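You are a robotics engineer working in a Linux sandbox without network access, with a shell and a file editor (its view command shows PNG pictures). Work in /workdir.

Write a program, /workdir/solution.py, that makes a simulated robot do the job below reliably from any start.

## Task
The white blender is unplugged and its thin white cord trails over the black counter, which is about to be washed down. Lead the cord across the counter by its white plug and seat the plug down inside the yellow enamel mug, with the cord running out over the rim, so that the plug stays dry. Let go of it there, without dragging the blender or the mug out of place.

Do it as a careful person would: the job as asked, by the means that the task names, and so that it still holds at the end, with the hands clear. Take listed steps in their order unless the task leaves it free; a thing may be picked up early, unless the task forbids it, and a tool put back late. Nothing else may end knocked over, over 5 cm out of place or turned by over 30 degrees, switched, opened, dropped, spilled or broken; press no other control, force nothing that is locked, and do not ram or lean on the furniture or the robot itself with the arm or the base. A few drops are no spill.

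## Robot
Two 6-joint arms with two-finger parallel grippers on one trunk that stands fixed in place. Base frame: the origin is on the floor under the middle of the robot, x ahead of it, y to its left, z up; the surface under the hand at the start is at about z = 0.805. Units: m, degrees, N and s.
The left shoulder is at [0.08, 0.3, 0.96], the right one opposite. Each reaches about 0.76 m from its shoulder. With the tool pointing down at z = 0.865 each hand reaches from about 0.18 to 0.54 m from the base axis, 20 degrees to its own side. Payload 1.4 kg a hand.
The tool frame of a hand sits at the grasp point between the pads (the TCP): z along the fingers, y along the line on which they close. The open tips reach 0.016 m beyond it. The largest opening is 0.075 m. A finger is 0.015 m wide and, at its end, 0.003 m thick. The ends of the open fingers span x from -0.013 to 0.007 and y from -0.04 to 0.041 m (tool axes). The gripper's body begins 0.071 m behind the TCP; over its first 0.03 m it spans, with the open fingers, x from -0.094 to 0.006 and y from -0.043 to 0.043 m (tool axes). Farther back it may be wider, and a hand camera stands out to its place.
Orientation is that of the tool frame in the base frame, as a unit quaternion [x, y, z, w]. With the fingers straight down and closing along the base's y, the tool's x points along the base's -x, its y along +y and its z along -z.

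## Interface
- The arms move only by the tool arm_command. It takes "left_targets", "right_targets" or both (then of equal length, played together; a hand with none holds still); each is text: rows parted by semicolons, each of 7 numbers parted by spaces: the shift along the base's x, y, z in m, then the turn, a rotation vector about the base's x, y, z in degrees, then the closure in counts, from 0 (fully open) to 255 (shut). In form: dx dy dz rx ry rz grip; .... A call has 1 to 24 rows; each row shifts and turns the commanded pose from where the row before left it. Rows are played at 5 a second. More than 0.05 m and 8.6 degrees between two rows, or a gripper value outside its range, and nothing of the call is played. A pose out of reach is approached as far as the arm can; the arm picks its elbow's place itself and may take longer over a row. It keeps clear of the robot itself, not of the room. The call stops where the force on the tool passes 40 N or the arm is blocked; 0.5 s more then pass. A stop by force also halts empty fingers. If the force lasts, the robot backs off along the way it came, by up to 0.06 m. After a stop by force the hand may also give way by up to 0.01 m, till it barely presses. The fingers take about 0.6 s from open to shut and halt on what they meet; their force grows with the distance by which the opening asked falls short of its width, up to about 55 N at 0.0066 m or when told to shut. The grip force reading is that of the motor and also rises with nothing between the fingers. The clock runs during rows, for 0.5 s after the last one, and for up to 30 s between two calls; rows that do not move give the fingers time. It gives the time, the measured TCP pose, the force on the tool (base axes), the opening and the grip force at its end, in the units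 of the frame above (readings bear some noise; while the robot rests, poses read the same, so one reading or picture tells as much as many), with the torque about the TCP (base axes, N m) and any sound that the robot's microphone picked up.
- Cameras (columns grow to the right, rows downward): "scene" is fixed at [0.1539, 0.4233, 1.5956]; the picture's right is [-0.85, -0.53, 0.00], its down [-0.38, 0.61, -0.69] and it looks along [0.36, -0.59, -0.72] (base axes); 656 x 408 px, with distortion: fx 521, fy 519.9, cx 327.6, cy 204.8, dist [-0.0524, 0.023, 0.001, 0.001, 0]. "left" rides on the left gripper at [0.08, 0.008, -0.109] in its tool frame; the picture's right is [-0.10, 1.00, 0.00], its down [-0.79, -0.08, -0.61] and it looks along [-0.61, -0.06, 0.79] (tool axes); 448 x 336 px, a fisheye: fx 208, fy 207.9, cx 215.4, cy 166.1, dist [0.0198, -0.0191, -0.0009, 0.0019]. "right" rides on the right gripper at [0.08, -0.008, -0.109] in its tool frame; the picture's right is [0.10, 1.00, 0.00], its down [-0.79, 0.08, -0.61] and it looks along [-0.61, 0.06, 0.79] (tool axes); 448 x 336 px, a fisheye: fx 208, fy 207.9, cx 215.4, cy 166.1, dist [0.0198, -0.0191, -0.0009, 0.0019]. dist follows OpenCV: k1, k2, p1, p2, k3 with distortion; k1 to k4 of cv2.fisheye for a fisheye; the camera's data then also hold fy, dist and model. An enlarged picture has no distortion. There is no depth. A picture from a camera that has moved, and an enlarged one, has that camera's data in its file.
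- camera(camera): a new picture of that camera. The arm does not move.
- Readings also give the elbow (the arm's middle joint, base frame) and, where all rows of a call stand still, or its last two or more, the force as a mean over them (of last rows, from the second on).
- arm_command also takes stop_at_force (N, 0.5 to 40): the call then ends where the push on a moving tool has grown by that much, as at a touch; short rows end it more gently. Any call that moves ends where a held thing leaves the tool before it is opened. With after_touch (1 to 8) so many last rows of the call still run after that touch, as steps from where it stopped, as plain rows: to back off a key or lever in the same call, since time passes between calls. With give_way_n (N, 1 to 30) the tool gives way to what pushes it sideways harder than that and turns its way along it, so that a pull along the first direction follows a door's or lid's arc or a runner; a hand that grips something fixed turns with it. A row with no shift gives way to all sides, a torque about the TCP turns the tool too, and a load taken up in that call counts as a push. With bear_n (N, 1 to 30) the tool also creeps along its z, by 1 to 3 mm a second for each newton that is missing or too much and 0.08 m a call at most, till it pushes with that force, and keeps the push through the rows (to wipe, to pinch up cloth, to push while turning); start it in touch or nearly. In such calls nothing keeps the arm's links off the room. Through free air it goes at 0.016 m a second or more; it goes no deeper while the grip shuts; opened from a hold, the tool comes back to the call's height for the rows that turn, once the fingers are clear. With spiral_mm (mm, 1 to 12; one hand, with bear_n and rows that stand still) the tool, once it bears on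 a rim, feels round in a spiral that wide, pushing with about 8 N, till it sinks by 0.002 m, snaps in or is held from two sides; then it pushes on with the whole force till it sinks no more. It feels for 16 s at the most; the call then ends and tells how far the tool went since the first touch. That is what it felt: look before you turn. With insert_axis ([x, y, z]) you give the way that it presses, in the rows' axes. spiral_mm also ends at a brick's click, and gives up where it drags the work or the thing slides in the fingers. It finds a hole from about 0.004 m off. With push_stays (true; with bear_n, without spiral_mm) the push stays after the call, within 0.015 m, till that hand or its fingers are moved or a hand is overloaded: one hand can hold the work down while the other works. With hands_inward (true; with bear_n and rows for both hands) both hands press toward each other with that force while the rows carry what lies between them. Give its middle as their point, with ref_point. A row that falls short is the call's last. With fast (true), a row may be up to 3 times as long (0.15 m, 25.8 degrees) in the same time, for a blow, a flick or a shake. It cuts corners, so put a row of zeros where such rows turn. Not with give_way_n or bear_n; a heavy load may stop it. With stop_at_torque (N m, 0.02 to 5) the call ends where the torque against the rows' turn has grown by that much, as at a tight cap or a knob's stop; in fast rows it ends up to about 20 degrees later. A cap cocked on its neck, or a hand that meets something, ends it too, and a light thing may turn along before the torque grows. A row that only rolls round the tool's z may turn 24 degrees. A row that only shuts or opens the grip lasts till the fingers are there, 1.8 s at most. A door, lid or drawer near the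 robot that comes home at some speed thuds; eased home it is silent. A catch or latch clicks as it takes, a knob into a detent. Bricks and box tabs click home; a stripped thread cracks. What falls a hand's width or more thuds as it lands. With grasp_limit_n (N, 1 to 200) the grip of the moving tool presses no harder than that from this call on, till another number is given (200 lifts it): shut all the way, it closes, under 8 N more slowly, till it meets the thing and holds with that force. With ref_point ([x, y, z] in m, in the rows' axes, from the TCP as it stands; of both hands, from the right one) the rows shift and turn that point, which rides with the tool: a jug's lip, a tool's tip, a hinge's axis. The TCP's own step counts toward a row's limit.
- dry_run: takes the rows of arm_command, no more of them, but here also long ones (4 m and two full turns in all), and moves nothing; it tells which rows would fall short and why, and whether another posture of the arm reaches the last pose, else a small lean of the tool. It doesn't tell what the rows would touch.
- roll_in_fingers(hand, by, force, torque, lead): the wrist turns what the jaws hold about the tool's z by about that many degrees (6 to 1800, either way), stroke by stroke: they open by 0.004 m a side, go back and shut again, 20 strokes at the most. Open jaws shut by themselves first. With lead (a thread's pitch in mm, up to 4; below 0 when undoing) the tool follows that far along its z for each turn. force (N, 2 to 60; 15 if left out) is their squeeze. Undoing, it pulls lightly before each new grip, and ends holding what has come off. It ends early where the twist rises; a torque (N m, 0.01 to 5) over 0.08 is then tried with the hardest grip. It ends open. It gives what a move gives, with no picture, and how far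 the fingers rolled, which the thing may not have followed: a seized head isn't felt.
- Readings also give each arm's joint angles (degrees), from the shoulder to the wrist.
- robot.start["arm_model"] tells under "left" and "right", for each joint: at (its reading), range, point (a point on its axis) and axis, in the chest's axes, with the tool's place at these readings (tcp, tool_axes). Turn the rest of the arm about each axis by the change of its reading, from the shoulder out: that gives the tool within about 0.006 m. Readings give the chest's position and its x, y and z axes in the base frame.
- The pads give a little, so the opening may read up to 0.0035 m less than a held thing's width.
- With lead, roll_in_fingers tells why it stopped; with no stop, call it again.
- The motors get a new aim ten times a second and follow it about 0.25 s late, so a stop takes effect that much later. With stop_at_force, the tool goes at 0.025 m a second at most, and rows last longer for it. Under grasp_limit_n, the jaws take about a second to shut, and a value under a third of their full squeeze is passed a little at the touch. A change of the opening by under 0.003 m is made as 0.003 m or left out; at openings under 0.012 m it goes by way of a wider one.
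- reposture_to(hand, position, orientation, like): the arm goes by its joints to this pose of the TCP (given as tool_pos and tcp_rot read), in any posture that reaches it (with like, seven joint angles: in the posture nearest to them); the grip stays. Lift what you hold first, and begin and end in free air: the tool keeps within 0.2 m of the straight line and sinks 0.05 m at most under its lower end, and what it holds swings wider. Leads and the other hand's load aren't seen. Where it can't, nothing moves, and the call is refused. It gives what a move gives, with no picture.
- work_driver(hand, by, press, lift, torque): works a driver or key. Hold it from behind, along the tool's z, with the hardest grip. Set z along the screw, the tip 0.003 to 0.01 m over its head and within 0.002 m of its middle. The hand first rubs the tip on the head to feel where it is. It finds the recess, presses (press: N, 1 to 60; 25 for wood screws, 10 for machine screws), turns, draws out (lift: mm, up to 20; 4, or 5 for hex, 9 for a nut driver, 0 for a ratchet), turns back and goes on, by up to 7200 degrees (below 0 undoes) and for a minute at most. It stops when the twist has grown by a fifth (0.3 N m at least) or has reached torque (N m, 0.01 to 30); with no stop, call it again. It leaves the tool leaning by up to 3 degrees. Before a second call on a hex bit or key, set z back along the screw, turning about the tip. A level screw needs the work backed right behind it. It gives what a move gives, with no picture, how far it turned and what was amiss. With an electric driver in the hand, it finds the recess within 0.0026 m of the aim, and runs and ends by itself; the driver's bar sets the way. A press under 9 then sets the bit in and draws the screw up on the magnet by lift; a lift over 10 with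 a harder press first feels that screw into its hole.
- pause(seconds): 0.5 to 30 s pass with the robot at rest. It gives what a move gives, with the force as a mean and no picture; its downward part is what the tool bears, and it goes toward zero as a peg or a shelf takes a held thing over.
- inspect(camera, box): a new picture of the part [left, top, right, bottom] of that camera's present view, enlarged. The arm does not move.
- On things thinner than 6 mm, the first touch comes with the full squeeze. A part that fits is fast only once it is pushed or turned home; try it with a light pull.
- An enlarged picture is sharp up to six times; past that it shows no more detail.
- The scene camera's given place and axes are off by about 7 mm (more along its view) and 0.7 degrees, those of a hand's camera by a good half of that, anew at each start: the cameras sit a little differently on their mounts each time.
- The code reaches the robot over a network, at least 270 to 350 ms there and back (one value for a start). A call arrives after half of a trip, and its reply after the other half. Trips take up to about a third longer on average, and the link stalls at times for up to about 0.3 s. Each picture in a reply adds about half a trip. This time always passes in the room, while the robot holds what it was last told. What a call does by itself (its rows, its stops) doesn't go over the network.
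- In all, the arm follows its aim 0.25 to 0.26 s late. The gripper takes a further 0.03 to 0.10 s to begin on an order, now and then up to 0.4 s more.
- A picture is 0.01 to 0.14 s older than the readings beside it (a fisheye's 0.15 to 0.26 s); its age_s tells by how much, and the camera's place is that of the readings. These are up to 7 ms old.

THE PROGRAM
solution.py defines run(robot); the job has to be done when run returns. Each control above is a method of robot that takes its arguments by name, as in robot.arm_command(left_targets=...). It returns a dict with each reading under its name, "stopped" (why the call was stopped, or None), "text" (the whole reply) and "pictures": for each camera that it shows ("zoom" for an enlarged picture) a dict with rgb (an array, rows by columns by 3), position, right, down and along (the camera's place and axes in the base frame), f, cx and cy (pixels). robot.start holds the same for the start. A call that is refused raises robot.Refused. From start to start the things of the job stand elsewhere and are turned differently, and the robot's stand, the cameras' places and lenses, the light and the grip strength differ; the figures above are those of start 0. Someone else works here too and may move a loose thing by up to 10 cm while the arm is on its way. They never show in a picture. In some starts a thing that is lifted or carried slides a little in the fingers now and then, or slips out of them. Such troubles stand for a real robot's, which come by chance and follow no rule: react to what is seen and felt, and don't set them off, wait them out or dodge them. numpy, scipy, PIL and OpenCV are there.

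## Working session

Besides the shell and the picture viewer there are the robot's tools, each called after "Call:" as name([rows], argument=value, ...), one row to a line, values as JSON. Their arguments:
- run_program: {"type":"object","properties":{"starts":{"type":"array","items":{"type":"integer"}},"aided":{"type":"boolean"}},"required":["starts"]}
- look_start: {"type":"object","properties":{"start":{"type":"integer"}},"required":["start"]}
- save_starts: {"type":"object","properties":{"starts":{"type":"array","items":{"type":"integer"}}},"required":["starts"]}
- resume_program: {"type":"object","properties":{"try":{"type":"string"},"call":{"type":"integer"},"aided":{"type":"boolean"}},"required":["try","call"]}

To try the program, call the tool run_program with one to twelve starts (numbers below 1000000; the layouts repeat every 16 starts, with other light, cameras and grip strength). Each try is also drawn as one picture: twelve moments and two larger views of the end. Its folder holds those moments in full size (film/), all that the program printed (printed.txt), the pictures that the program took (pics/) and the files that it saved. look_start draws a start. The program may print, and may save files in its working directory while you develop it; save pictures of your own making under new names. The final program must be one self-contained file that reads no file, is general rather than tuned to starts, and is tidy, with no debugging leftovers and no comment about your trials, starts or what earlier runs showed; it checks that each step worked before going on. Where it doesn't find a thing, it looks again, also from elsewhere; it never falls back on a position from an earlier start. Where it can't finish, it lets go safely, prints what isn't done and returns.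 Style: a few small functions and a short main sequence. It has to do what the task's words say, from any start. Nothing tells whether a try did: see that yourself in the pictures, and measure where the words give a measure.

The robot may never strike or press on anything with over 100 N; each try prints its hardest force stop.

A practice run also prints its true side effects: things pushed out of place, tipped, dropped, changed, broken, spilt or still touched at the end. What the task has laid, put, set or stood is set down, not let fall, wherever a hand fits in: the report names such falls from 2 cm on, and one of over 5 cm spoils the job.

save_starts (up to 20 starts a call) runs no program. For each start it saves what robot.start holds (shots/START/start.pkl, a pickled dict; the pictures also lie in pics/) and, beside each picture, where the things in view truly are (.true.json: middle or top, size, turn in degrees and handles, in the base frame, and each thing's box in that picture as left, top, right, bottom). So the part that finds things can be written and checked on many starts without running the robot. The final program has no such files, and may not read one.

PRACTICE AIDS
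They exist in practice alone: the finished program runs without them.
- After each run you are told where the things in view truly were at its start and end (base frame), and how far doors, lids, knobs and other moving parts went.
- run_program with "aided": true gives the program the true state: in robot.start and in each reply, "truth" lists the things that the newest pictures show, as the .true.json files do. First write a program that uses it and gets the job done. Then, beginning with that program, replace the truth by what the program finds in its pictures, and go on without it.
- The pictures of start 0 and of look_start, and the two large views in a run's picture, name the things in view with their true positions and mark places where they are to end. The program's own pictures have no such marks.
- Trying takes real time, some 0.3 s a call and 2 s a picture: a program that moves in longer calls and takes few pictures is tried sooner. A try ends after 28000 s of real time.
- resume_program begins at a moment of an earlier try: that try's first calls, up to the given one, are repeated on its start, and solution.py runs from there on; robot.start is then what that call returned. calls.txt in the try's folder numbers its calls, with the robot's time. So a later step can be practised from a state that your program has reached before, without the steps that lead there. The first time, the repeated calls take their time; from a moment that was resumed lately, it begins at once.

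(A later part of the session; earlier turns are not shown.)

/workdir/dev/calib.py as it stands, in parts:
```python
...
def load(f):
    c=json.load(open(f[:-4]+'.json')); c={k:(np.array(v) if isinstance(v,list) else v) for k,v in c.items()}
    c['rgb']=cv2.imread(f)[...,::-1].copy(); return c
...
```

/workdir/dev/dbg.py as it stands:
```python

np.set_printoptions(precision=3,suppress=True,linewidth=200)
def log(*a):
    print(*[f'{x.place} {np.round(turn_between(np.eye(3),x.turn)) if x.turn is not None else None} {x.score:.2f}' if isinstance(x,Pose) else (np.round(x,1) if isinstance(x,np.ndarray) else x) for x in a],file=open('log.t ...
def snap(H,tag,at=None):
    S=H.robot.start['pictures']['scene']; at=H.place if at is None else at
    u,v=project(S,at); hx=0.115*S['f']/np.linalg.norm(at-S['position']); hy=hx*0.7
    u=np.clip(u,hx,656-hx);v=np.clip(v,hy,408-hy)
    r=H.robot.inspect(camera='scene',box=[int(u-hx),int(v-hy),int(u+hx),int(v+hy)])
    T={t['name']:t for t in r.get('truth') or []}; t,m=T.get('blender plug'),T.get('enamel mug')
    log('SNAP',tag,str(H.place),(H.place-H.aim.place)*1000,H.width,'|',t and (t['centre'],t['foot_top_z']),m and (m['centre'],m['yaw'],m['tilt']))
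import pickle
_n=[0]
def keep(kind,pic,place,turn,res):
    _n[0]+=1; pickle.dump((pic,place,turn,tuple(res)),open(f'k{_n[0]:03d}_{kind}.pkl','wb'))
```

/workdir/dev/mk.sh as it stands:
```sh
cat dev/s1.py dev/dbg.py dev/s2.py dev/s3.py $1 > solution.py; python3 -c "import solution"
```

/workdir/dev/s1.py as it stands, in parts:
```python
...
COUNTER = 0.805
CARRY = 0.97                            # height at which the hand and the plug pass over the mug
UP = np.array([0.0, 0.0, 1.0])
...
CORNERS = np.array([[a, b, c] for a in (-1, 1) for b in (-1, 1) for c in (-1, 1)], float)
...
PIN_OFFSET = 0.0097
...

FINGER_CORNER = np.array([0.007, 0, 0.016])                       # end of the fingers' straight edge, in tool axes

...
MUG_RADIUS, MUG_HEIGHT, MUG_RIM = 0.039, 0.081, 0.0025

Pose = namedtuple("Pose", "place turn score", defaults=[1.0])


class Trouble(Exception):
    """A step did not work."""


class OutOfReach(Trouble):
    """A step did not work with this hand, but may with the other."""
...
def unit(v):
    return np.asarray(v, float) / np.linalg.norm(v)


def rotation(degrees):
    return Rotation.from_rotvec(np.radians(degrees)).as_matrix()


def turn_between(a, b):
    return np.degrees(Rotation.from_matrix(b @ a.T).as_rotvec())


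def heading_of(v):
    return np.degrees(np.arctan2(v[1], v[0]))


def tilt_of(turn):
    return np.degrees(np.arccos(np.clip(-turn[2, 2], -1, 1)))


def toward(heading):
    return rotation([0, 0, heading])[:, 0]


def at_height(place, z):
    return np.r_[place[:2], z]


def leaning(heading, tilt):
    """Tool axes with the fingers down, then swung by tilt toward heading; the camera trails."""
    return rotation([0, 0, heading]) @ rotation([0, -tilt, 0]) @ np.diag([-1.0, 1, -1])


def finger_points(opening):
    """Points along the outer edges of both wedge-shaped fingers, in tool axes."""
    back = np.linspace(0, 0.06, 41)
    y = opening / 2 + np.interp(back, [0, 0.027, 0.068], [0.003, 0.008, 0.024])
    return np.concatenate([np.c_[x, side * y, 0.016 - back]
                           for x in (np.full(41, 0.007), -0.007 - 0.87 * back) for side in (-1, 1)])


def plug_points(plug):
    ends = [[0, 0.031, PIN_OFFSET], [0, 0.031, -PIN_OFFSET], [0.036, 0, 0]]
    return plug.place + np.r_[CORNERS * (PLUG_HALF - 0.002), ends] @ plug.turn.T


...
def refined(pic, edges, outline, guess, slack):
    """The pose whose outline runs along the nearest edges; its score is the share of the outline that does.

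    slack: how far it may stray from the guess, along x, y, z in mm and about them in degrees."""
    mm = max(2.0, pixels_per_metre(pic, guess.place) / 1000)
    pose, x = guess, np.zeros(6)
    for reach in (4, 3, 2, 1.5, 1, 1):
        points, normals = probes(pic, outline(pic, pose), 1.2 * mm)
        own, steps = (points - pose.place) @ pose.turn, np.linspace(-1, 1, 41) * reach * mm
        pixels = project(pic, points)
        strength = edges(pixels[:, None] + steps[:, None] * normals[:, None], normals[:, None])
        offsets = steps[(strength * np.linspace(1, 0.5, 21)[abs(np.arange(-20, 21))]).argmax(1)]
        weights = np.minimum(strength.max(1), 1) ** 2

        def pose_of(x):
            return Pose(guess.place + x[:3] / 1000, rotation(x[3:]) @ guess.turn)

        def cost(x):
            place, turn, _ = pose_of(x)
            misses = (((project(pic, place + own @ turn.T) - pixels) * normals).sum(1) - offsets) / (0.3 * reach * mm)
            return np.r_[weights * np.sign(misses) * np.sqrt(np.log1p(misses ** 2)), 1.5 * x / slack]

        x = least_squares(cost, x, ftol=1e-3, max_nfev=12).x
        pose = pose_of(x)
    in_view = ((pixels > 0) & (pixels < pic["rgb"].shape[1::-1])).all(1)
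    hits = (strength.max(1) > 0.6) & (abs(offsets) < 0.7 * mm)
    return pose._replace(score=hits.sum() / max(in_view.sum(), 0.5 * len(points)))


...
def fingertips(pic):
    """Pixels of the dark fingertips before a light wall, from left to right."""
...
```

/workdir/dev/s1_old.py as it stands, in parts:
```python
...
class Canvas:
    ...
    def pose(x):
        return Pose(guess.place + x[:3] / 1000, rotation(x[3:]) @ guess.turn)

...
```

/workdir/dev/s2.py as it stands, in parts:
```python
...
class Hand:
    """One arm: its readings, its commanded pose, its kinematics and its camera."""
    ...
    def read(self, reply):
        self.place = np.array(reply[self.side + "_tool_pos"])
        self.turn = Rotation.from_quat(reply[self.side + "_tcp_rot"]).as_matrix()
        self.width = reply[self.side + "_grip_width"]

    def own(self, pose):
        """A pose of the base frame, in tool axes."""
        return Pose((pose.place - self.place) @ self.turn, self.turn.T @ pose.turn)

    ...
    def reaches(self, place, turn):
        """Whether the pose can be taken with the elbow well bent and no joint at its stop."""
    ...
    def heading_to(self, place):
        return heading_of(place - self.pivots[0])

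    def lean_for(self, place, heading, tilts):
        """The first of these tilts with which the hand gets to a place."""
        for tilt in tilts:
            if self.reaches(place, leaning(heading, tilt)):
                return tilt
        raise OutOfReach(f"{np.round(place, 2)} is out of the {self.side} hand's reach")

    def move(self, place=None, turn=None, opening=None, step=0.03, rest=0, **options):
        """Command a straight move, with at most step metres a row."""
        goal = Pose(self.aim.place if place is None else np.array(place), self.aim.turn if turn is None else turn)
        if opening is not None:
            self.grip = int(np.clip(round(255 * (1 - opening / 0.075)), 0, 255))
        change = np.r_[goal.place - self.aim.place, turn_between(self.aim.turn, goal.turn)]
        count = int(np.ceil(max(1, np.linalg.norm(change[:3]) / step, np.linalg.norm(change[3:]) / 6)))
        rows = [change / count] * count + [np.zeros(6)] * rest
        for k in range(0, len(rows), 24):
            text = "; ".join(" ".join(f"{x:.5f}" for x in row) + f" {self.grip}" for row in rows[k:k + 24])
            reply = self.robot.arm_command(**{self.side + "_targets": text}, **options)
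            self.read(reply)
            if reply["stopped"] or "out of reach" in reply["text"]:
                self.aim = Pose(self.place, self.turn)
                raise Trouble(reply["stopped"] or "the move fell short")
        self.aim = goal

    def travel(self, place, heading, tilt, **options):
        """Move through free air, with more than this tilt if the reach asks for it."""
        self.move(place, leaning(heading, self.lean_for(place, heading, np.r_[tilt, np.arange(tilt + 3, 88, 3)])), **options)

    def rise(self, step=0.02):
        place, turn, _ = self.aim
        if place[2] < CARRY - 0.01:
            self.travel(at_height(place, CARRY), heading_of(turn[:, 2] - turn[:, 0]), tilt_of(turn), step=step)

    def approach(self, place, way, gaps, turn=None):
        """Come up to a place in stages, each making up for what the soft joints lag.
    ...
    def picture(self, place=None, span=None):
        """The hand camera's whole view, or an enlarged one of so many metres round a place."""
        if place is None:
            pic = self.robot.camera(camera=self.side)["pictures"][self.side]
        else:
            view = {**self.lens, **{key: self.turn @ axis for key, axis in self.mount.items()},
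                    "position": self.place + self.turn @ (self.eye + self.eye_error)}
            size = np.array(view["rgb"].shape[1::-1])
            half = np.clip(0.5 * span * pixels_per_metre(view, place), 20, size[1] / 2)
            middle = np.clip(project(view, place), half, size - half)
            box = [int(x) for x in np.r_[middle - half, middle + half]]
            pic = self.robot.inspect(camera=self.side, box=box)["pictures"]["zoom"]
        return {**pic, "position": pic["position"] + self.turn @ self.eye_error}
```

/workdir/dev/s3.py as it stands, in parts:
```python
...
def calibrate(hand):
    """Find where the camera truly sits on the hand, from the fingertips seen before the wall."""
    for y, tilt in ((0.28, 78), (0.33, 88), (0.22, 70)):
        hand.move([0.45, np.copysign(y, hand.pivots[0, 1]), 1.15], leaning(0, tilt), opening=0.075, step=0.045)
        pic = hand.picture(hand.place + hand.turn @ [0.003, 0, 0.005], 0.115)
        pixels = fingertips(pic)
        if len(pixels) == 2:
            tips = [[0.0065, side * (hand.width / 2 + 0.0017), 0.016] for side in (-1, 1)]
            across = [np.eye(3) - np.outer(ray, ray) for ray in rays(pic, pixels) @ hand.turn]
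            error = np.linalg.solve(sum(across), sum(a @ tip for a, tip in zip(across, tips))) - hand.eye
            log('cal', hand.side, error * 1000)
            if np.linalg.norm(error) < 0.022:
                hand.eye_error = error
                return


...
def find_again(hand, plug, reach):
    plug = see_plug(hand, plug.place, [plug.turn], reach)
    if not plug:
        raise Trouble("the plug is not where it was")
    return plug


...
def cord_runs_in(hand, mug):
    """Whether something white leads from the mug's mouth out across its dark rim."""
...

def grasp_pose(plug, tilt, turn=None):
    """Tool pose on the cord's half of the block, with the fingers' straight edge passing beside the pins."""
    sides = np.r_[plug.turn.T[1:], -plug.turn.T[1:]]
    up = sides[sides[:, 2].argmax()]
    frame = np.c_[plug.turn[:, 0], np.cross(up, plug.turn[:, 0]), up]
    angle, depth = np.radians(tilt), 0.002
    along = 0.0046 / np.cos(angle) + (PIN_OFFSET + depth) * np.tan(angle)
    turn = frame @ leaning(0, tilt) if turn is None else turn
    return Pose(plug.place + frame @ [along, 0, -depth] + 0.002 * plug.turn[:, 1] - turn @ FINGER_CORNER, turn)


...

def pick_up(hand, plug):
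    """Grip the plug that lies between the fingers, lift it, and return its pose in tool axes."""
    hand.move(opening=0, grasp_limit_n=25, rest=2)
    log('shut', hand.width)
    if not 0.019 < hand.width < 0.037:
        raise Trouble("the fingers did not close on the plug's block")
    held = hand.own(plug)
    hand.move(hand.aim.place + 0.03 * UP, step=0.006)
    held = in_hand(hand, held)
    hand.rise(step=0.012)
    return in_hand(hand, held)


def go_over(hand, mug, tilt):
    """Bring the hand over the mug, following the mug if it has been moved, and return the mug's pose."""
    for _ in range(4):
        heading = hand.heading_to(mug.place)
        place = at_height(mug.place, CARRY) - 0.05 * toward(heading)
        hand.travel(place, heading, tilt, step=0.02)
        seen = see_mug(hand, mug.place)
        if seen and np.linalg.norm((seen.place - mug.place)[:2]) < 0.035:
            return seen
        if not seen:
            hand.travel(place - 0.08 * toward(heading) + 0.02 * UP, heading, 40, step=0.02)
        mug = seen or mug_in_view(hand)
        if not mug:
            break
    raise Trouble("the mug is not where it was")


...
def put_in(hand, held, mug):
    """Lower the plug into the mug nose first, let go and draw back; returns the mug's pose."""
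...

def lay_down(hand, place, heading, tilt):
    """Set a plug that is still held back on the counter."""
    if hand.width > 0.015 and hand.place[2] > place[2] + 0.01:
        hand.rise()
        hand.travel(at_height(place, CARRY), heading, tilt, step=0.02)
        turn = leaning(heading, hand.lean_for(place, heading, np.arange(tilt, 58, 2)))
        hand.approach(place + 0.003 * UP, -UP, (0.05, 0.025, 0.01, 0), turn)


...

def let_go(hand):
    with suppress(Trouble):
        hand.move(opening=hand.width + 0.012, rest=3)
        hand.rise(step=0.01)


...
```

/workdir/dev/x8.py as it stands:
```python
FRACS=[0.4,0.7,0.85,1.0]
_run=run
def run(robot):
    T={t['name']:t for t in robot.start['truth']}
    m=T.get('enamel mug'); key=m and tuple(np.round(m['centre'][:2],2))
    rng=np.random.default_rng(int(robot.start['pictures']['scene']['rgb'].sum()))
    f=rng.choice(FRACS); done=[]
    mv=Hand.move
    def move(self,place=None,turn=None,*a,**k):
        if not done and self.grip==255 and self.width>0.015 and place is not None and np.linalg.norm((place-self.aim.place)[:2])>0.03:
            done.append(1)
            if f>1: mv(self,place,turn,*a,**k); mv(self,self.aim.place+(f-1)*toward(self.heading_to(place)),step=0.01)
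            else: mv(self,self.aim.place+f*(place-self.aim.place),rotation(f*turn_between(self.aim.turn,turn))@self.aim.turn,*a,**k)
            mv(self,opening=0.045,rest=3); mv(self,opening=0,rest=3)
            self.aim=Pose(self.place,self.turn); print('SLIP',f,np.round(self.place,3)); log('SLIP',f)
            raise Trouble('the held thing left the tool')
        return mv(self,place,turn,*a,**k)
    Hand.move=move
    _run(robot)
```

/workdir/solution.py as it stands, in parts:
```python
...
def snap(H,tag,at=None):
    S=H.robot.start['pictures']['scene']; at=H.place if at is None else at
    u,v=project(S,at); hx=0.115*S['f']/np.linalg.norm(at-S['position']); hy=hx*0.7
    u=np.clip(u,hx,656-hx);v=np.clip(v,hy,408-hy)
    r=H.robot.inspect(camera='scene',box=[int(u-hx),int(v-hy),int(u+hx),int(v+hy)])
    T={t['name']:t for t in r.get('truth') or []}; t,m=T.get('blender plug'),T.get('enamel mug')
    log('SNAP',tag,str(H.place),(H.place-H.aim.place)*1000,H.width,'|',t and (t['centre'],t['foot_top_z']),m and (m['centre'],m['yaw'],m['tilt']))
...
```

View /workdir/viz/a.png

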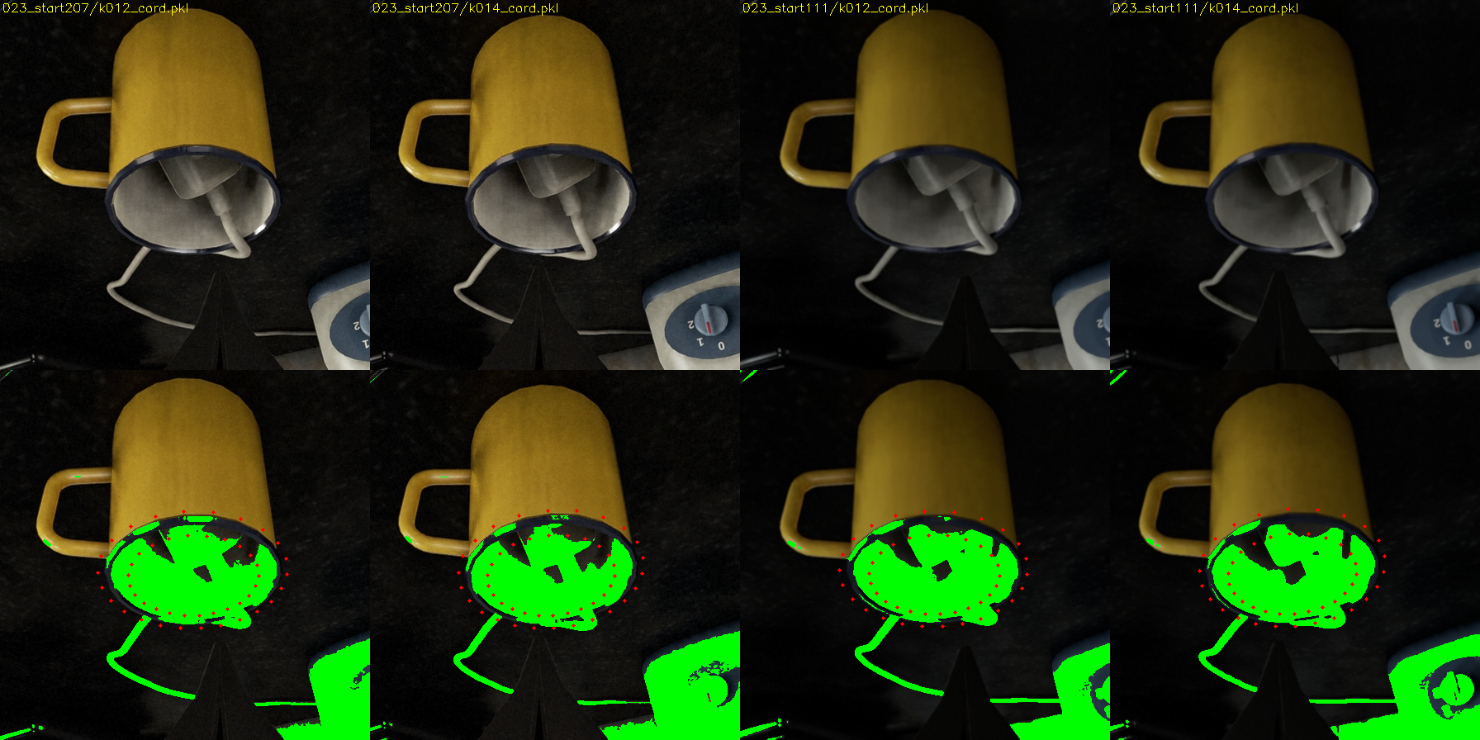

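```bash
cd /workdir && mkdir -p dev/bak1 && cp dev/s[123].py dev/bak1/ && python3 - <<'EOF'
import re
def sub(f,a,b):
    s=open(f).read(); assert s.count(a)==1,(f,a,s.count(a)); open(f,'w').write(s.replace(a,b))
s1,s2,s3='dev/s1.py','dev/s2.py','dev/s3.py'
sub(s1,'''Pose = namedtuple("Pose", "place turn score", defaults=[1.0])
''','''Pose = namedtuple("Pose", "place turn score", defaults=[1.0])

# Ways to take the plug, the plainest first: the opening, and the hand's lean to the side and along the cord.
Grasp = namedtuple("Grasp", "opening roll tilt", defaults=[0])
GRASPS = [Grasp(OPEN, 0), Grasp(0.046, 0), Grasp(0.046, 22), Grasp(0.046, -22)]
''')
sub(s1,'''FINGER_CORNER =''','''OPEN = 0.075
FINGER_CORNER =''')
sub(s1,'''    back = np.linspace(0, 0.06, 41)
''','''    back = np.linspace(0, 0.07, 48)
''')
sub(s1,'np.full(41, 0.007)','np.full_like(back, 0.007)')
sub(s1,'''def plug_points(plug):''','''def hand_points(opening):
    """Points on the fingers, the gripper's body and the camera, in tool axes."""
    body = [-0.044, 0, -0.086] + CORNERS * [0.05, 0.043, 0.015]
    camera = [0.08, 0, -0.109] + CORNERS * [0.02, 0.025, 0.02]
    return np.r_[finger_points(opening), body, camera]


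def plug_points(plug):''')
sub(s1,'0.5 * len(points)))','0.2 * len(points)))')
sub(s2,'''    def rise(self, step=0.02):
        place, turn, _ = self.aim
        if place[2] < CARRY - 0.01:
            self.travel(at_height(place, CARRY), heading_of(turn[:, 2] - turn[:, 0]), tilt_of(turn), step=step)
''','''    def go_above(self, place, turn, **options):
        """Move to the carrying height over a place, leaning about as this turn does."""
        self.travel(at_height(place, CARRY), heading_of(np.cross(turn[:, 1], UP)), tilt_of(turn), **options)

    def rise(self, step=0.02):
        if self.aim.place[2] < CARRY - 0.01:
            self.go_above(self.aim.place, self.aim.turn, step=step)
''')
sub(s2,'20, size[1] / 2)','20, size[1] / 3)')
sub(s2,'opening / 0.075','opening / OPEN')
s=open(s3).read().replace('opening=0.075','opening=OPEN')
a,b=s.index('def grasp_pose'),s.index('def pick_up')
s=s[:a]+'''def grasp_pose(plug, grasp, turn=None):
    """Tool pose on the cord's half of the block, with the fingers' straight edge passing beside the pins."""
    sides = np.r_[plug.turn.T[1:], -plug.turn.T[1:]]
    up = sides[sides[:, 2].argmax()]
    frame = np.c_[plug.turn[:, 0], np.cross(up, plug.turn[:, 0]), up] @ rotation([grasp.roll, 0, 0])
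    angle, depth = np.radians(grasp.tilt), 0.002
    along = 0.0046 / np.cos(angle) + (PIN_OFFSET + depth) * np.tan(angle)
    turn = frame @ leaning(0, grasp.tilt) if turn is None else turn
    return Pose(plug.place + frame @ [along, 0, -depth] + 0.002 * plug.turn[:, 1] - turn @ FINGER_CORNER, turn)


def way_in(plug, grasp):
    """Wide-open fingers come from behind, round the pins; half-open ones come along their own length."""
    if grasp.opening == OPEN:
        return unit(1.4 * toward(heading_of(plug.turn[:, 0])) - UP)
    return grasp_pose(plug, grasp).turn[:, 2]


def tilted(hand, plug, grasp):
    """The grasp with a tilt that leaves the hand some reach to spare, if there is one."""
    for tilt in range(0, 54, 2):
        if hand.reaches(*grasp_pose(plug, grasp._replace(tilt=tilt))[:2]):
            return grasp._replace(tilt=max(tilt, min(tilt + 6, 48)))


def room(plug, grasp, mug):
    """How far the hand stays from the mug on its way in."""
    place, turn, _ = grasp_pose(plug, grasp)
    path = place - np.linspace(0, 0.08, 5)[:, None, None] * way_in(plug, grasp)
    x, y, z = (path + hand_points(grasp.opening) @ turn.T - mug.place).T
    return np.maximum(np.hypot(x, y) - MUG_RADIUS, z).min()


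def plan_grasp(hand, plug, mug):
    """The plainest grasp within reach that keeps off the mug, or else the one that comes nearest to that."""
    grasps = [tilted(hand, plug, grasp) for grasp in GRASPS]
    rooms = {grasp: min(room(plug, grasp, mug), 0.008) for grasp in grasps if grasp}
    log('rooms', [(*g, round(1000 * room(plug, g, mug))) for g in rooms])
    if max(rooms.values(), default=-1) < -0.015:
        raise OutOfReach(f"the {hand.side} hand cannot get at the plug")
    return max(rooms, key=rooms.get)


def reach_round(hand, plug, grasp):
    """Bring the open fingers round the plug, by sight, and return its pose."""
    way, turn = way_in(plug, grasp), grasp_pose(plug, grasp).turn
    hand.go_above(plug.place - 0.1 * way, turn, opening=grasp.opening)
    hand.move(at_height(plug.place, COUNTER + 0.035) - 0.05 * way / -way[2], turn)
    plug = find_again(hand, plug, 0.024)
    grasp = tilted(hand, plug, grasp) or grasp
    turn = grasp_pose(plug, grasp).turn
    for gaps in [(0.06, 0.04, 0.02), (0.009, 0.001)] + [(0,)] * 6:
        hand.approach(grasp_pose(plug, grasp, turn).place, way, gaps, turn)
        plug = find_again(hand, plug, 0.012)
        miss = hand.own(grasp_pose(plug, grasp, hand.turn)).place
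        log('tilt', grasp.tilt, 'miss', miss * 1000, 'rot', turn_between(grasp_pose(plug, grasp).turn, hand.turn))
        if (abs(miss) < [0.0022, 0.005, 0.006]).all():
            return plug
    raise Trouble("the fingers did not get round the plug")


'''+s[b:]
a,b=s.index('def lay_down'),s.index('def let_go')
s=s[:a]+'''def lay_down(hand, place, turn):
    """Set a plug that is still held back on the counter."""
    hand.move(rest=2)
    if hand.width > 0.015 and hand.place[2] > place[2] + 0.01:
        hand.rise()
        hand.go_above(place, turn, step=0.02)
        hand.approach(place + 0.002 * UP, -UP, (0.05, 0.025, 0.01, 0), turn)


def lead_in(hand, plug, mug):
    """Take the plug from the counter into the mug; if that fails, lay it down where it can be taken again."""
    plug = reach_round(hand, plug, plan_grasp(hand, plug, mug))
    place, turn = hand.place, hand.aim.turn
    try:
        return put_in(hand, pick_up(hand, plug), mug)
    except OutOfReach:
        lay_down(hand, [place[0] - 0.07, 0, place[2]], turn)
        raise
    except Trouble:
        lay_down(hand, place, turn)
        raise


def check_cord(hand, mug):
    """Look from up to three sides till the cord is seen running into the mug; returns the mug's pose."""
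    for swing in (0, -25, 25):
        mug = go_over(hand, mug, 35, swing)
        if cord_runs_in(hand, mug):
            return mug
    raise OutOfReach("the plug is not in the mug")


def seat(hand, mug):
    """Ease the plug down past the rim with the shut fingertips."""
    hand.move(opening=0)
    mug = check_cord(hand, mug)
    heading = hand.heading_to(mug.place)
    tilt = hand.lean_for(mug.place + 0.03 * UP + 0.015 * toward(heading), heading, range(20, 75, 3))
    turn = mug.turn @ leaning(heading, tilt)
    log('push tilt', tilt_of(turn))
    depth = min(0.037, 0.024 / np.tan(np.radians(tilt)))
    bottom = mug.place - depth * mug.turn[:, 2] - FINGER_CORNER[2] * turn[:, 2]
    hand.move(bottom + (depth + 0.045) * UP, turn, step=0.015)
    hand.approach(bottom, -mug.turn[:, 2], np.linspace(depth + 0.02, 0, 6))
    snap(hand, 'push')
    if hand.place[2] > bottom[2] + 0.015:
        raise Trouble("the plug did not go down")
    hand.move(hand.aim.place + (depth + 0.03) * UP, step=0.005)
    mug = check_cord(hand, mug)
    snap(hand, 'end', mug.place)


'''+s[b:]
s=s.replace('''def go_over(hand, mug, tilt):''','''def go_over(hand, mug, tilt, swing=0):''').replace('''        heading = hand.heading_to(mug.place)
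        place = at_height''','''        heading = hand.heading_to(mug.place) + swing
        place = at_height''').replace('suppress(Trouble)','suppress(Trouble, hand.robot.Refused)')
open(s3,'w').write(s)
EOF
sh dev/mk.sh && cat > dev/t10.py <<'EOF'
import pickle,time,types
exec(open('solution.py').read())
def log(*a): print(' ',*a[1:],end='')
import glob
R=types.SimpleNamespace(start=pickle.load(open(sorted(glob.glob('shots/*/start.pkl'))[0],'rb')))
H=[Hand(R,'right'),Hand(R,'left')]
print(heading_of(np.cross(leaning(30,40)[:,1],UP)),heading_of(np.cross(leaning(-20,0)[:,1],UP)))
for nm,p,h,m in [('13',(.65,-.162),-9,(.667,-.034)),('8',(.55,-.093),12,(.625,.011)),('15',(.6,-.062),5,(.499,.069)),('3',(.65,-.062),16,(.635,.097)),('s0',(.49,0),-5,(.548,.057)),('s13',(.608,-.064),-16,(.668,-.034)),('s15',(.477,-.011),18,(.499,.069)),('beyond',(.57,.05),-20,(.5,.07)),('far',(.54,.2),-30,(.476,.235))]:
    for hand in H:
        t=time.time(); print(nm,hand.side,end='')
        try: print(tuple(plan_grasp(hand,Pose(np.r_[p,.822],rotation([0,0,h])),Pose(np.r_[m,.885],np.eye(3)))),round(time.time()-t,1))
        except Trouble as e: print(e)
EOF
python3 dev/t10.py
```

```text
29.999999999999996 -19.999999999999996
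13 right  [(0.075, 0, 46, 32), (0.046, 0, 46, 44), (0.046, 22, 36, 65), (0.046, -22, 48, 12)](0.075, 0, 46) 0.8
13 left  []the left hand cannot get at the plug
8 right  [(0.075, 0, 26, 18), (0.046, 0, 26, 24), (0.046, 22, 22, 46), (0.046, -22, 32, 17)](0.075, 0, 26) 0.4
8 left  [(0.046, -22, 36, 22)](0.046, -22, 36) 0.8
15 right  [(0.075, 0, 40, 37), (0.046, 0, 40, 52), (0.046, 22, 34, 92), (0.046, -22, 48, 18)](0.075, 0, 40) 0.7
15 left  [(0.046, -22, 46, 16)](0.046, -22, 46) 0.9
3 right  [(0.075, 0, 48, 55), (0.046, 0, 48, 70), (0.046, 22, 48, 91), (0.046, -22, 48, 35)](0.075, 0, 48) 0.8
3 left  []the left hand cannot get at the plug
s0 right  [(0.075, 0, 26, -17), (0.046, 0, 26, -9), (0.046, 22, 8, 4), (0.046, -22, 46, -10)](0.046, 22, 8) 0.4
s0 left  [(0.075, 0, 24, -18), (0.046, 0, 24, -10), (0.046, 22, 38, 8), (0.046, -22, 14, -30)](0.046, 22, 38) 0.4
s13 right  [(0.075, 0, 48, -19), (0.046, 0, 48, -12), (0.046, 22, 28, -6)](0.046, 22, 28) 0.7
s13 left  [(0.075, 0, 52, -20), (0.046, 0, 52, -14), (0.046, -22, 48, -16)](0.046, 0, 52) 0.9
s15 right  [(0.075, 0, 20, -18), (0.046, 0, 20, -8), (0.046, 22, 14, 11), (0.046, -22, 28, -23)](0.046, 22, 14) 0.3
s15 left  [(0.075, 0, 26, -17), (0.046, 0, 26, -7), (0.046, 22, 52, 9), (0.046, -22, 6, -23)](0.046, 22, 52) 0.5
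beyond right  [(0.046, 22, 34, -2)](0.046, 22, 34) 0.8
beyond left  [(0.075, 0, 34, -8), (0.046, 0, 34, -8), (0.046, 22, 38, -9), (0.046, -22, 32, 1)](0.046, -22, 32) 0.6
far right  []the right hand cannot get at the plug
far left  [(0.075, 0, 16, 1), (0.046, 0, 16, 10), (0.046, 22, 10, 16), (0.046, -22, 26, 7)](0.046, 0, 16) 0.3
```

```bash
cd /workdir && sh dev/mk.sh dev/x8.py && cat > dev/sl.py <<'EOF'
import sys,re,glob
import numpy as np
for d in sorted(glob.glob(f'runs/{sys.argv[1]}_start*'),key=lambda d:int(d.split('start')[1])):
    print('==',d[5:])
    for l in open(d+'/log.txt'):
        l=re.sub(r'\s+',' ',l.strip())
        if l.startswith('SNAP'): print(' ',l.split()[1],l.split('|')[1])
        elif l.startswith(('rooms','TROUBLE','shut','SLIP','MOVED')): print(' ',l)
        elif l.startswith('tilt'): print('   ',l.split('rot')[0])
EOF
```

```text
(no output)
```

Call:
run_program(starts=[0,10,13,15,8,11], aided=true)

```text
start 0: the program ran to its end; ended at 163 s after 110 calls; force stops 0; side effects: none; picture: runs/026_start0/film.png
truly, at the start (base frame, m): blender plug middle [0.55, -0.153, 0.822], turned 95.0 degrees; enamel mug middle [0.559, 0.07, 0.845], turned 51.0 degrees; corner cupboard door bolt middle [0.372, 0.21, 0.657], slid to 0.0 (shut 0.0, open 0.03); slice of bread middle [0.449, -0.57, 0.825]; slice of bread middle [0.449, -0.57, 0.812]; coffee maker switch middle [0.7, 0.214, 0.821], turned to -12.0 degrees (shut -12.0, open 12.0); corner cupboard latch middle [0.37, 0.133, 0.604], turned to -0.0 degrees (shut 0.0, open 90.0); coffee carafe middle [0.762, 0.211, 0.904], turned -144.0 degrees; aluminium beaker middle [0.52, -0.685, 0.86], turned -90.0 degrees; sandwich press switch middle [0.629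, -0.63, 0.833], turned to -7.0 degrees (shut -7.0, open 7.0); blender cord middle [0.79, -0.208, 0.815]; sandwich press plate middle [0.743, -0.52, 0.898], turned to -0.0 degrees (shut 0.0, open 100.0); big water bottle middle [0.795, 0.447, 0.982], turned -84.0 degrees; sandwich press middle [0.766, -0.52, 0.839], turned -90.0 degrees; blender dial middle [0.703, 0.001, 0.872], turned to 0.0 degrees (shut 0.0, open 100.0); coffee maker middle [0.81, 0.229, 0.955], turned -82.0 degrees
truly, at the end (base frame, m): blender plug middle [0.551, 0.077, 0.847], turned -166.0 degrees; enamel mug middle [0.564, 0.074, 0.845], turned 37.0 degrees; slice of bread middle [0.449, -0.57, 0.825]; slice of bread middle [0.449, -0.57, 0.812]; aluminium beaker middle [0.52, -0.685, 0.86], turned -90.0 degrees; lid middle [0.795, 0.447, 1.155], turned -84.0 degrees; sandwich press switch middle [0.629, -0.63, 0.833], turned to -7.0 degrees (shut -7.0, open 7.0)
truly, parts that move: corner cupboard door bolt slides from 0 (shut) to 30 (open) mm: 0 at the start, 0 to 0 on the way, 0 at the end; coffee maker switch turns from -12 (shut) to 12 (open) degrees: -12 at the start, -12 to -12 on the way, -12 at the end; corner cupboard latch turns from 0 (shut) to 90 (open) degrees: -0 at the start, -0 to -0 on the way, -0 at the end; sandwich press switch turns from -7 (shut) to 7 (open) degrees: -7 at the start, -7 to -7 on the way, -7 at the end; sandwich press plate turns from 0 (shut) to 100 (open) degrees: -0 at the start, -0 to -0 on the way, -0 at the end; blender dial turns from 0 (shut) to 100 (open) degrees: 0 at the start, 0 to 0 on the way, 0 at the end; blender rotor turns from 0 (shut) to 360 (open) degrees: 0 at the start, 0 to 0 on the way, 0 at the end; coffee maker lid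 turns from 0 (shut) to 93 (open) degrees: -0 at the start, -0 to -0 on the way, -0 at the end
SLIP 1.0 [0.507 0.025 0.962]
Trying again: the held thing left the tool
Trying again: the fingers did not close on the plug's block
The plug is in the mug.

start 10: the program ran to its end; ended at 140 s after 90 calls; force stops 0; side effects: none; picture: runs/026_start10/film.png
truly, at the start (base frame, m): blender plug middle [0.6, -0.103, 0.822], turned 81.0 degrees; enamel mug middle [0.621, 0.059, 0.845], turned 42.0 degrees; corner cupboard door bolt middle [0.422, 0.26, 0.657], slid to 0.0 (shut 0.0, open 0.03); slice of bread middle [0.499, -0.52, 0.825]; slice of bread middle [0.499, -0.52, 0.812]; corner cupboard latch middle [0.42, 0.183, 0.604], turned to -0.0 degrees (shut 0.0, open 90.0); coffee maker switch middle [0.75, 0.264, 0.821], turned to -12.0 degrees (shut -12.0, open 12.0); aluminium beaker middle [0.57, -0.635, 0.86], turned -90.0 degrees; sandwich press switch middle [0.679, -0.58, 0.833], turned to -7.0 degrees (shut -7.0, open 7.0); coffee carafe middle [0.812, 0.261, 0.904], turned -144.0 degrees; blender dial middle [0.753, 0.051, 0.872], turned to 0.0 degrees (shut 0.0, open 100.0); sandwich press plate middle [0.793, -0.47, 0.898], turned to -0.0 degrees (shut 0.0, open 100.0)
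truly, at the end (base frame, m): blender plug middle [0.601, 0.061, 0.839], turned -165.0 degrees; enamel mug middle [0.621, 0.06, 0.845], turned 40.0 degrees; slice of bread middle [0.499, -0.52, 0.825]; slice of bread middle [0.499, -0.52, 0.812]; aluminium beaker middle [0.57, -0.635, 0.86], turned -90.0 degrees; aluminium beaker middle [0.56, -0.72, 0.86], turned -90.0 degrees
truly, parts that move: corner cupboard door bolt slides from 0 (shut) to 30 (open) mm: 0 at the start, 0 to 0 on the way, 0 at the end; corner cupboard latch turns from 0 (shut) to 90 (open) degrees: -0 at the start, -0 to -0 on the way, -0 at the end; coffee maker switch turns from -12 (shut) to 12 (open) degrees: -12 at the start, -12 to -12 on the way, -12 at the end; sandwich press switch turns from -7 (shut) to 7 (open) degrees: -7 at the start, -7 to -7 on the way, -7 at the end; blender dial turns from 0 (shut) to 100 (open) degrees: 0 at the start, 0 to 0 on the way, 0 at the end; sandwich press plate turns from 0 (shut) to 100 (open) degrees: -0 at the start, -0 to -0 on the way, -0 at the end; blender rotor turns from 0 (shut) to 360 (open) degrees: 0 at the start, 0 to 0 on the way, 0 at the end; coffee maker lid turns from 0 (shut) to 93 (open) degrees: -0 at the start, -0 to -0 on the way, -0 at the end
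SLIP 0.85 [ 0.562 -0.014  0.955]
Trying again: the held thing left the tool
The plug is in the mug.

start 13: the program ran to its end; ended at 138 s after 91 calls; force stops 0; side effects: none; picture: runs/026_start13/film.png
truly, at the start (base frame, m): blender plug middle [0.65, -0.153, 0.822], turned 81.0 degrees; enamel mug middle [0.682, -0.041, 0.845], turned -26.0 degrees; corner cupboard door bolt middle [0.472, 0.21, 0.657], slid to 0.0 (shut 0.0, open 0.03); slice of bread middle [0.549, -0.57, 0.825]; slice of bread middle [0.549, -0.57, 0.812]; corner cupboard latch middle [0.47, 0.133, 0.604], turned to -0.0 degrees (shut 0.0, open 90.0); coffee maker switch middle [0.8, 0.214, 0.821], turned to -12.0 degrees (shut -12.0, open 12.0); aluminium beaker middle [0.62, -0.685, 0.86], turned -90.0 degrees
truly, at the end (base frame, m): blender plug middle [0.658, -0.02, 0.84], turned -163.0 degrees; enamel mug middle [0.68, -0.041, 0.845], turned -28.0 degrees; slice of bread middle [0.549, -0.57, 0.825]; slice of bread middle [0.549, -0.57, 0.812]; aluminium beaker middle [0.62, -0.685, 0.86], turned -90.0 degrees
truly, parts that move: corner cupboard door bolt slides from 0 (shut) to 30 (open) mm: 0 at the start, 0 to 0 on the way, 0 at the end; corner cupboard latch turns from 0 (shut) to 90 (open) degrees: -0 at the start, -0 to -0 on the way, -0 at the end; coffee maker switch turns from -12 (shut) to 12 (open) degrees: -12 at the start, -12 to -12 on the way, -12 at the end; blender dial turns from 0 (shut) to 100 (open) degrees: 0 at the start, 0 to 0 on the way, 0 at the end; blender rotor turns from 0 (shut) to 360 (open) degrees: 0 at the start, 0 to 0 on the way, 0 at the end; sandwich press plate turns from 0 (shut) to 100 (open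) degrees: -0 at the start, -0 to -0 on the way, -0 at the end; coffee maker lid turns from 0 (shut) to 93 (open) degrees: -0 at the start, -0 to -0 on the way, -0 at the end
SLIP 0.7 [ 0.631 -0.083  0.96 ]
Trying again: the held thing left the tool
The plug is in the mug.

start 15: the program ran to its end; ended at 134 s after 89 calls; force stops 0; side effects: none; picture: runs/026_start15/film.png
truly, at the start (base frame, m): blender plug middle [0.6, -0.053, 0.822], turned 95.0 degrees; enamel mug middle [0.488, 0.057, 0.845], turned -129.0 degrees; slice of bread middle [0.499, -0.47, 0.825]; slice of bread middle [0.499, -0.47, 0.812]; corner cupboard door bolt middle [0.422, 0.31, 0.657], slid to 0.0 (shut 0.0, open 0.03); corner cupboard latch middle [0.42, 0.233, 0.604], turned to -0.0 degrees (shut 0.0, open 90.0); aluminium beaker middle [0.57, -0.585, 0.86], turned -90.0 degrees; coffee maker switch middle [0.75, 0.314, 0.821], turned to -12.0 degrees (shut -12.0, open 12.0); sandwich press switch middle [0.679, -0.53, 0.833], turned to -7.0 degrees (shut -7.0, open 7.0); blender dial middle [0.753, 0.101, 0.872], turned to 0.0 degrees (shut 0.0, open 100.0); aluminium beaker middle [0.56, -0.67, 0.86], turned -90.0 degrees; sandwich press plate middle [0.793, -0.42, 0.898], turned to -0.0 degrees (shut 0.0, open 100.0); coffee carafe middle [0.812, 0.311, 0.904], turned -144.0 degrees; sandwich press middle [0.816, -0.42, 0.839], turned -90.0 degrees
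truly, at the end (base frame, m): blender plug middle [0.504, 0.092, 0.856], turned -138.0 degrees; enamel mug middle [0.494, 0.071, 0.845], turned -146.0 degrees; slice of bread middle [0.499, -0.47, 0.825]; slice of bread middle [0.499, -0.47, 0.812]; aluminium beaker middle [0.57, -0.585, 0.86], turned -90.0 degrees; aluminium beaker middle [0.56, -0.67, 0.86], turned -90.0 degrees; sandwich press switch middle [0.679, -0.53, 0.833], turned to -7.0 degrees (shut -7.0, open 7.0)
truly, parts that move: corner cupboard door bolt slides from 0 (shut) to 30 (open) mm: 0 at the start, 0 to 0 on the way, 0 at the end; corner cupboard latch turns from 0 (shut) to 90 (open) degrees: -0 at the start, -0 to -0 on the way, -0 at the end; coffee maker switch turns from -12 (shut) to 12 (open) degrees: -12 at the start, -12 to -12 on the way, -12 at the end; sandwich press switch turns from -7 (shut) to 7 (open) degrees: -7 at the start, -7 to -7 on the way, -7 at the end; blender dial turns from 0 (shut) to 100 (open) degrees: 0 at the start, 0 to 0 on the way, 0 at the end; sandwich press plate turns from 0 (shut) to 100 (open) degrees: -0 at the start, -0 to -0 on the way, -0 at the end; blender rotor turns from 0 (shut) to 360 (open) degrees: 0 at the start, 0 to 0 on the way, 0 at the end; corner cupboard right door turns from 0 (shut) to 115 (open) degrees: 0 at the start, 0 to 0 on the way, 0 at the end
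SLIP 1.0 [0.461 0.037 0.957]
Trying again: the held thing left the tool
The plug is in the mug.

start 8: the program ran to its end; ended at 252 s after 179 calls; force stops 0; side effects: none; picture: runs/026_start8/film.png
truly, at the start (base frame, m): blender plug middle [0.55, -0.102, 0.822], turned -78.0 degrees; enamel mug middle [0.613, -0.001, 0.845], turned -134.0 degrees; slice of bread middle [0.449, -0.52, 0.825]; corner cupboard door bolt middle [0.372, 0.26, 0.657], slid to 0.0 (shut 0.0, open 0.03); slice of bread middle [0.449, -0.52, 0.812]; corner cupboard latch middle [0.37, 0.183, 0.604], turned to -0.0 degrees (shut 0.0, open 90.0); coffee maker switch middle [0.7, 0.264, 0.821], turned to -12.0 degrees (shut -12.0, open 12.0); aluminium beaker middle [0.52, -0.635, 0.86], turned -90.0 degrees; sandwich press switch middle [0.629, -0.58, 0.833], turned to -7.0 degrees (shut -7.0, open 7.0); coffee carafe middle [0.762, 0.261, 0.904], turned -144.0 degrees; sandwich press plate middle [0.743, -0.47, 0.898], turned to -0.0 degrees (shut 0.0, open 100.0); blender dial middle [0.703, 0.051, 0.872], turned to 0.0 degrees (shut 0.0, open 100.0); sandwich press middle [0.766, -0.47, 0.839], turned -90.0 degrees; aluminium beaker middle [0.51, -0.72, 0.86], turned -90.0 degrees; coffee maker middle [0.81, 0.279, 0.955], turned -82.0 degrees; blender cord middle [0.71, -0.004, 0.831]
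truly, at the end (base frame, m): blender plug middle [0.53, -0.046, 0.83], turned 147.0 degrees; enamel mug middle [0.617, -0.001, 0.845], turned -129.0 degrees; slice of bread middle [0.449, -0.52, 0.825]; slice of bread middle [0.449, -0.52, 0.812]; aluminium beaker middle [0.52, -0.635, 0.86], turned -90.0 degrees; aluminium beaker middle [0.51, -0.72, 0.86], turned -90.0 degrees; sandwich press switch middle [0.629, -0.58, 0.833], turned to -7.0 degrees (shut -7.0, open 7.0); sandwich press plate middle [0.743, -0.47, 0.898], turned to -0.0 degrees (shut 0.0, open 100.0); lid middle [0.795, 0.497, 1.155], turned -84.0 degrees
truly, parts that move: corner cupboard door bolt slides from 0 (shut) to 30 (open) mm: 0 at the start, 0 to 0 on the way, 0 at the end; corner cupboard latch turns from 0 (shut) to 90 (open) degrees: -0 at the start, -0 to -0 on the way, -0 at the end; coffee maker switch turns from -12 (shut) to 12 (open) degrees: -12 at the start, -12 to -12 on the way, -12 at the end; sandwich press switch turns from -7 (shut) to 7 (open) degrees: -7 at the start, -7 to -7 on the way, -7 at the end; sandwich press plate turns from 0 (shut) to 100 (open) degrees: -0 at the start, -0 to -0 on the way, -0 at the end; blender dial turns from 0 (shut) to 100 (open) degrees: 0 at the start, 0 to 0 on the way, 0 at the end; blender rotor turns from 0 (shut) to 360 (open) degrees: 0 at the start, 0 to 0 on the way, 0 at the end; coffee maker lid turns from 0 (shut) to 93 (open) degrees: -0 at the start, -0 to -0 on the way, -0 at the end
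SLIP 1.0 [ 0.575 -0.022  0.964]
Trying again: the held thing left the tool
Trying again: the plug is not where it was
Trying again: the plug is not where it was
Trying again: the plug is not where it was
Trying again: the plug is not where it was
The plug is in the mug.

start 11: the program ran to its end; ended at 136 s after 90 calls; force stops 0; side effects: none; picture: runs/026_start11/film.png
truly, at the start (base frame, m): blender plug middle [0.6, -0.153, 0.822], turned 95.0 degrees; enamel mug middle [0.582, 0.065, 0.845], turned -102.0 degrees; corner cupboard door bolt middle [0.422, 0.21, 0.657], slid to 0.0 (shut 0.0, open 0.03); slice of bread middle [0.499, -0.57, 0.825]; slice of bread middle [0.499, -0.57, 0.812]; corner cupboard latch middle [0.42, 0.133, 0.604], turned to -0.0 degrees (shut 0.0, open 90.0); coffee maker switch middle [0.75, 0.214, 0.821], turned to -12.0 degrees (shut -12.0, open 12.0); aluminium beaker middle [0.57, -0.685, 0.86], turned -90.0 degrees; coffee carafe middle [0.812, 0.211, 0.904], turned -144.0 degrees; sandwich press switch middle [0.679, -0.63, 0.833], turned to -7.0 degrees (shut -7.0, open 7.0)
truly, at the end (base frame, m): blender plug middle [0.586, 0.097, 0.853], turned -163.0 degrees; enamel mug middle [0.58, 0.068, 0.845], turned -105.0 degrees; slice of bread middle [0.499, -0.57, 0.825]; slice of bread middle [0.499, -0.57, 0.812]; aluminium beaker middle [0.57, -0.685, 0.86], turned -90.0 degrees
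truly, parts that move: corner cupboard door bolt slides from 0 (shut) to 30 (open) mm: 0 at the start, 0 to 0 on the way, 0 at the end; corner cupboard latch turns from 0 (shut) to 90 (open) degrees: -0 at the start, -0 to -0 on the way, -0 at the end; coffee maker switch turns from -12 (shut) to 12 (open) degrees: -12 at the start, -12 to -12 on the way, -12 at the end; sandwich press switch turns from -7 (shut) to 7 (open) degrees: -7 at the start, -7 to -7 on the way, -7 at the end; blender dial turns from 0 (shut) to 100 (open) degrees: 0 at the start, 0 to 0 on the way, 0 at the end; blender rotor turns from 0 (shut) to 360 (open) degrees: 0 at the start, 0 to 0 on the way, 0 at the end; sandwich press plate turns from 0 (shut) to 100 (open) degrees: -0 at the start, -0 to -0 on the way, -0 at the end; coffee maker lid turns from 0 (shut) to 93 (open) degrees: -0 at the start, -0 to -0 on the way, -0 at the end
SLIP 0.4 [ 0.579 -0.084  0.956]
Trying again: the held thing left the tool
The plug is in the mug.
```

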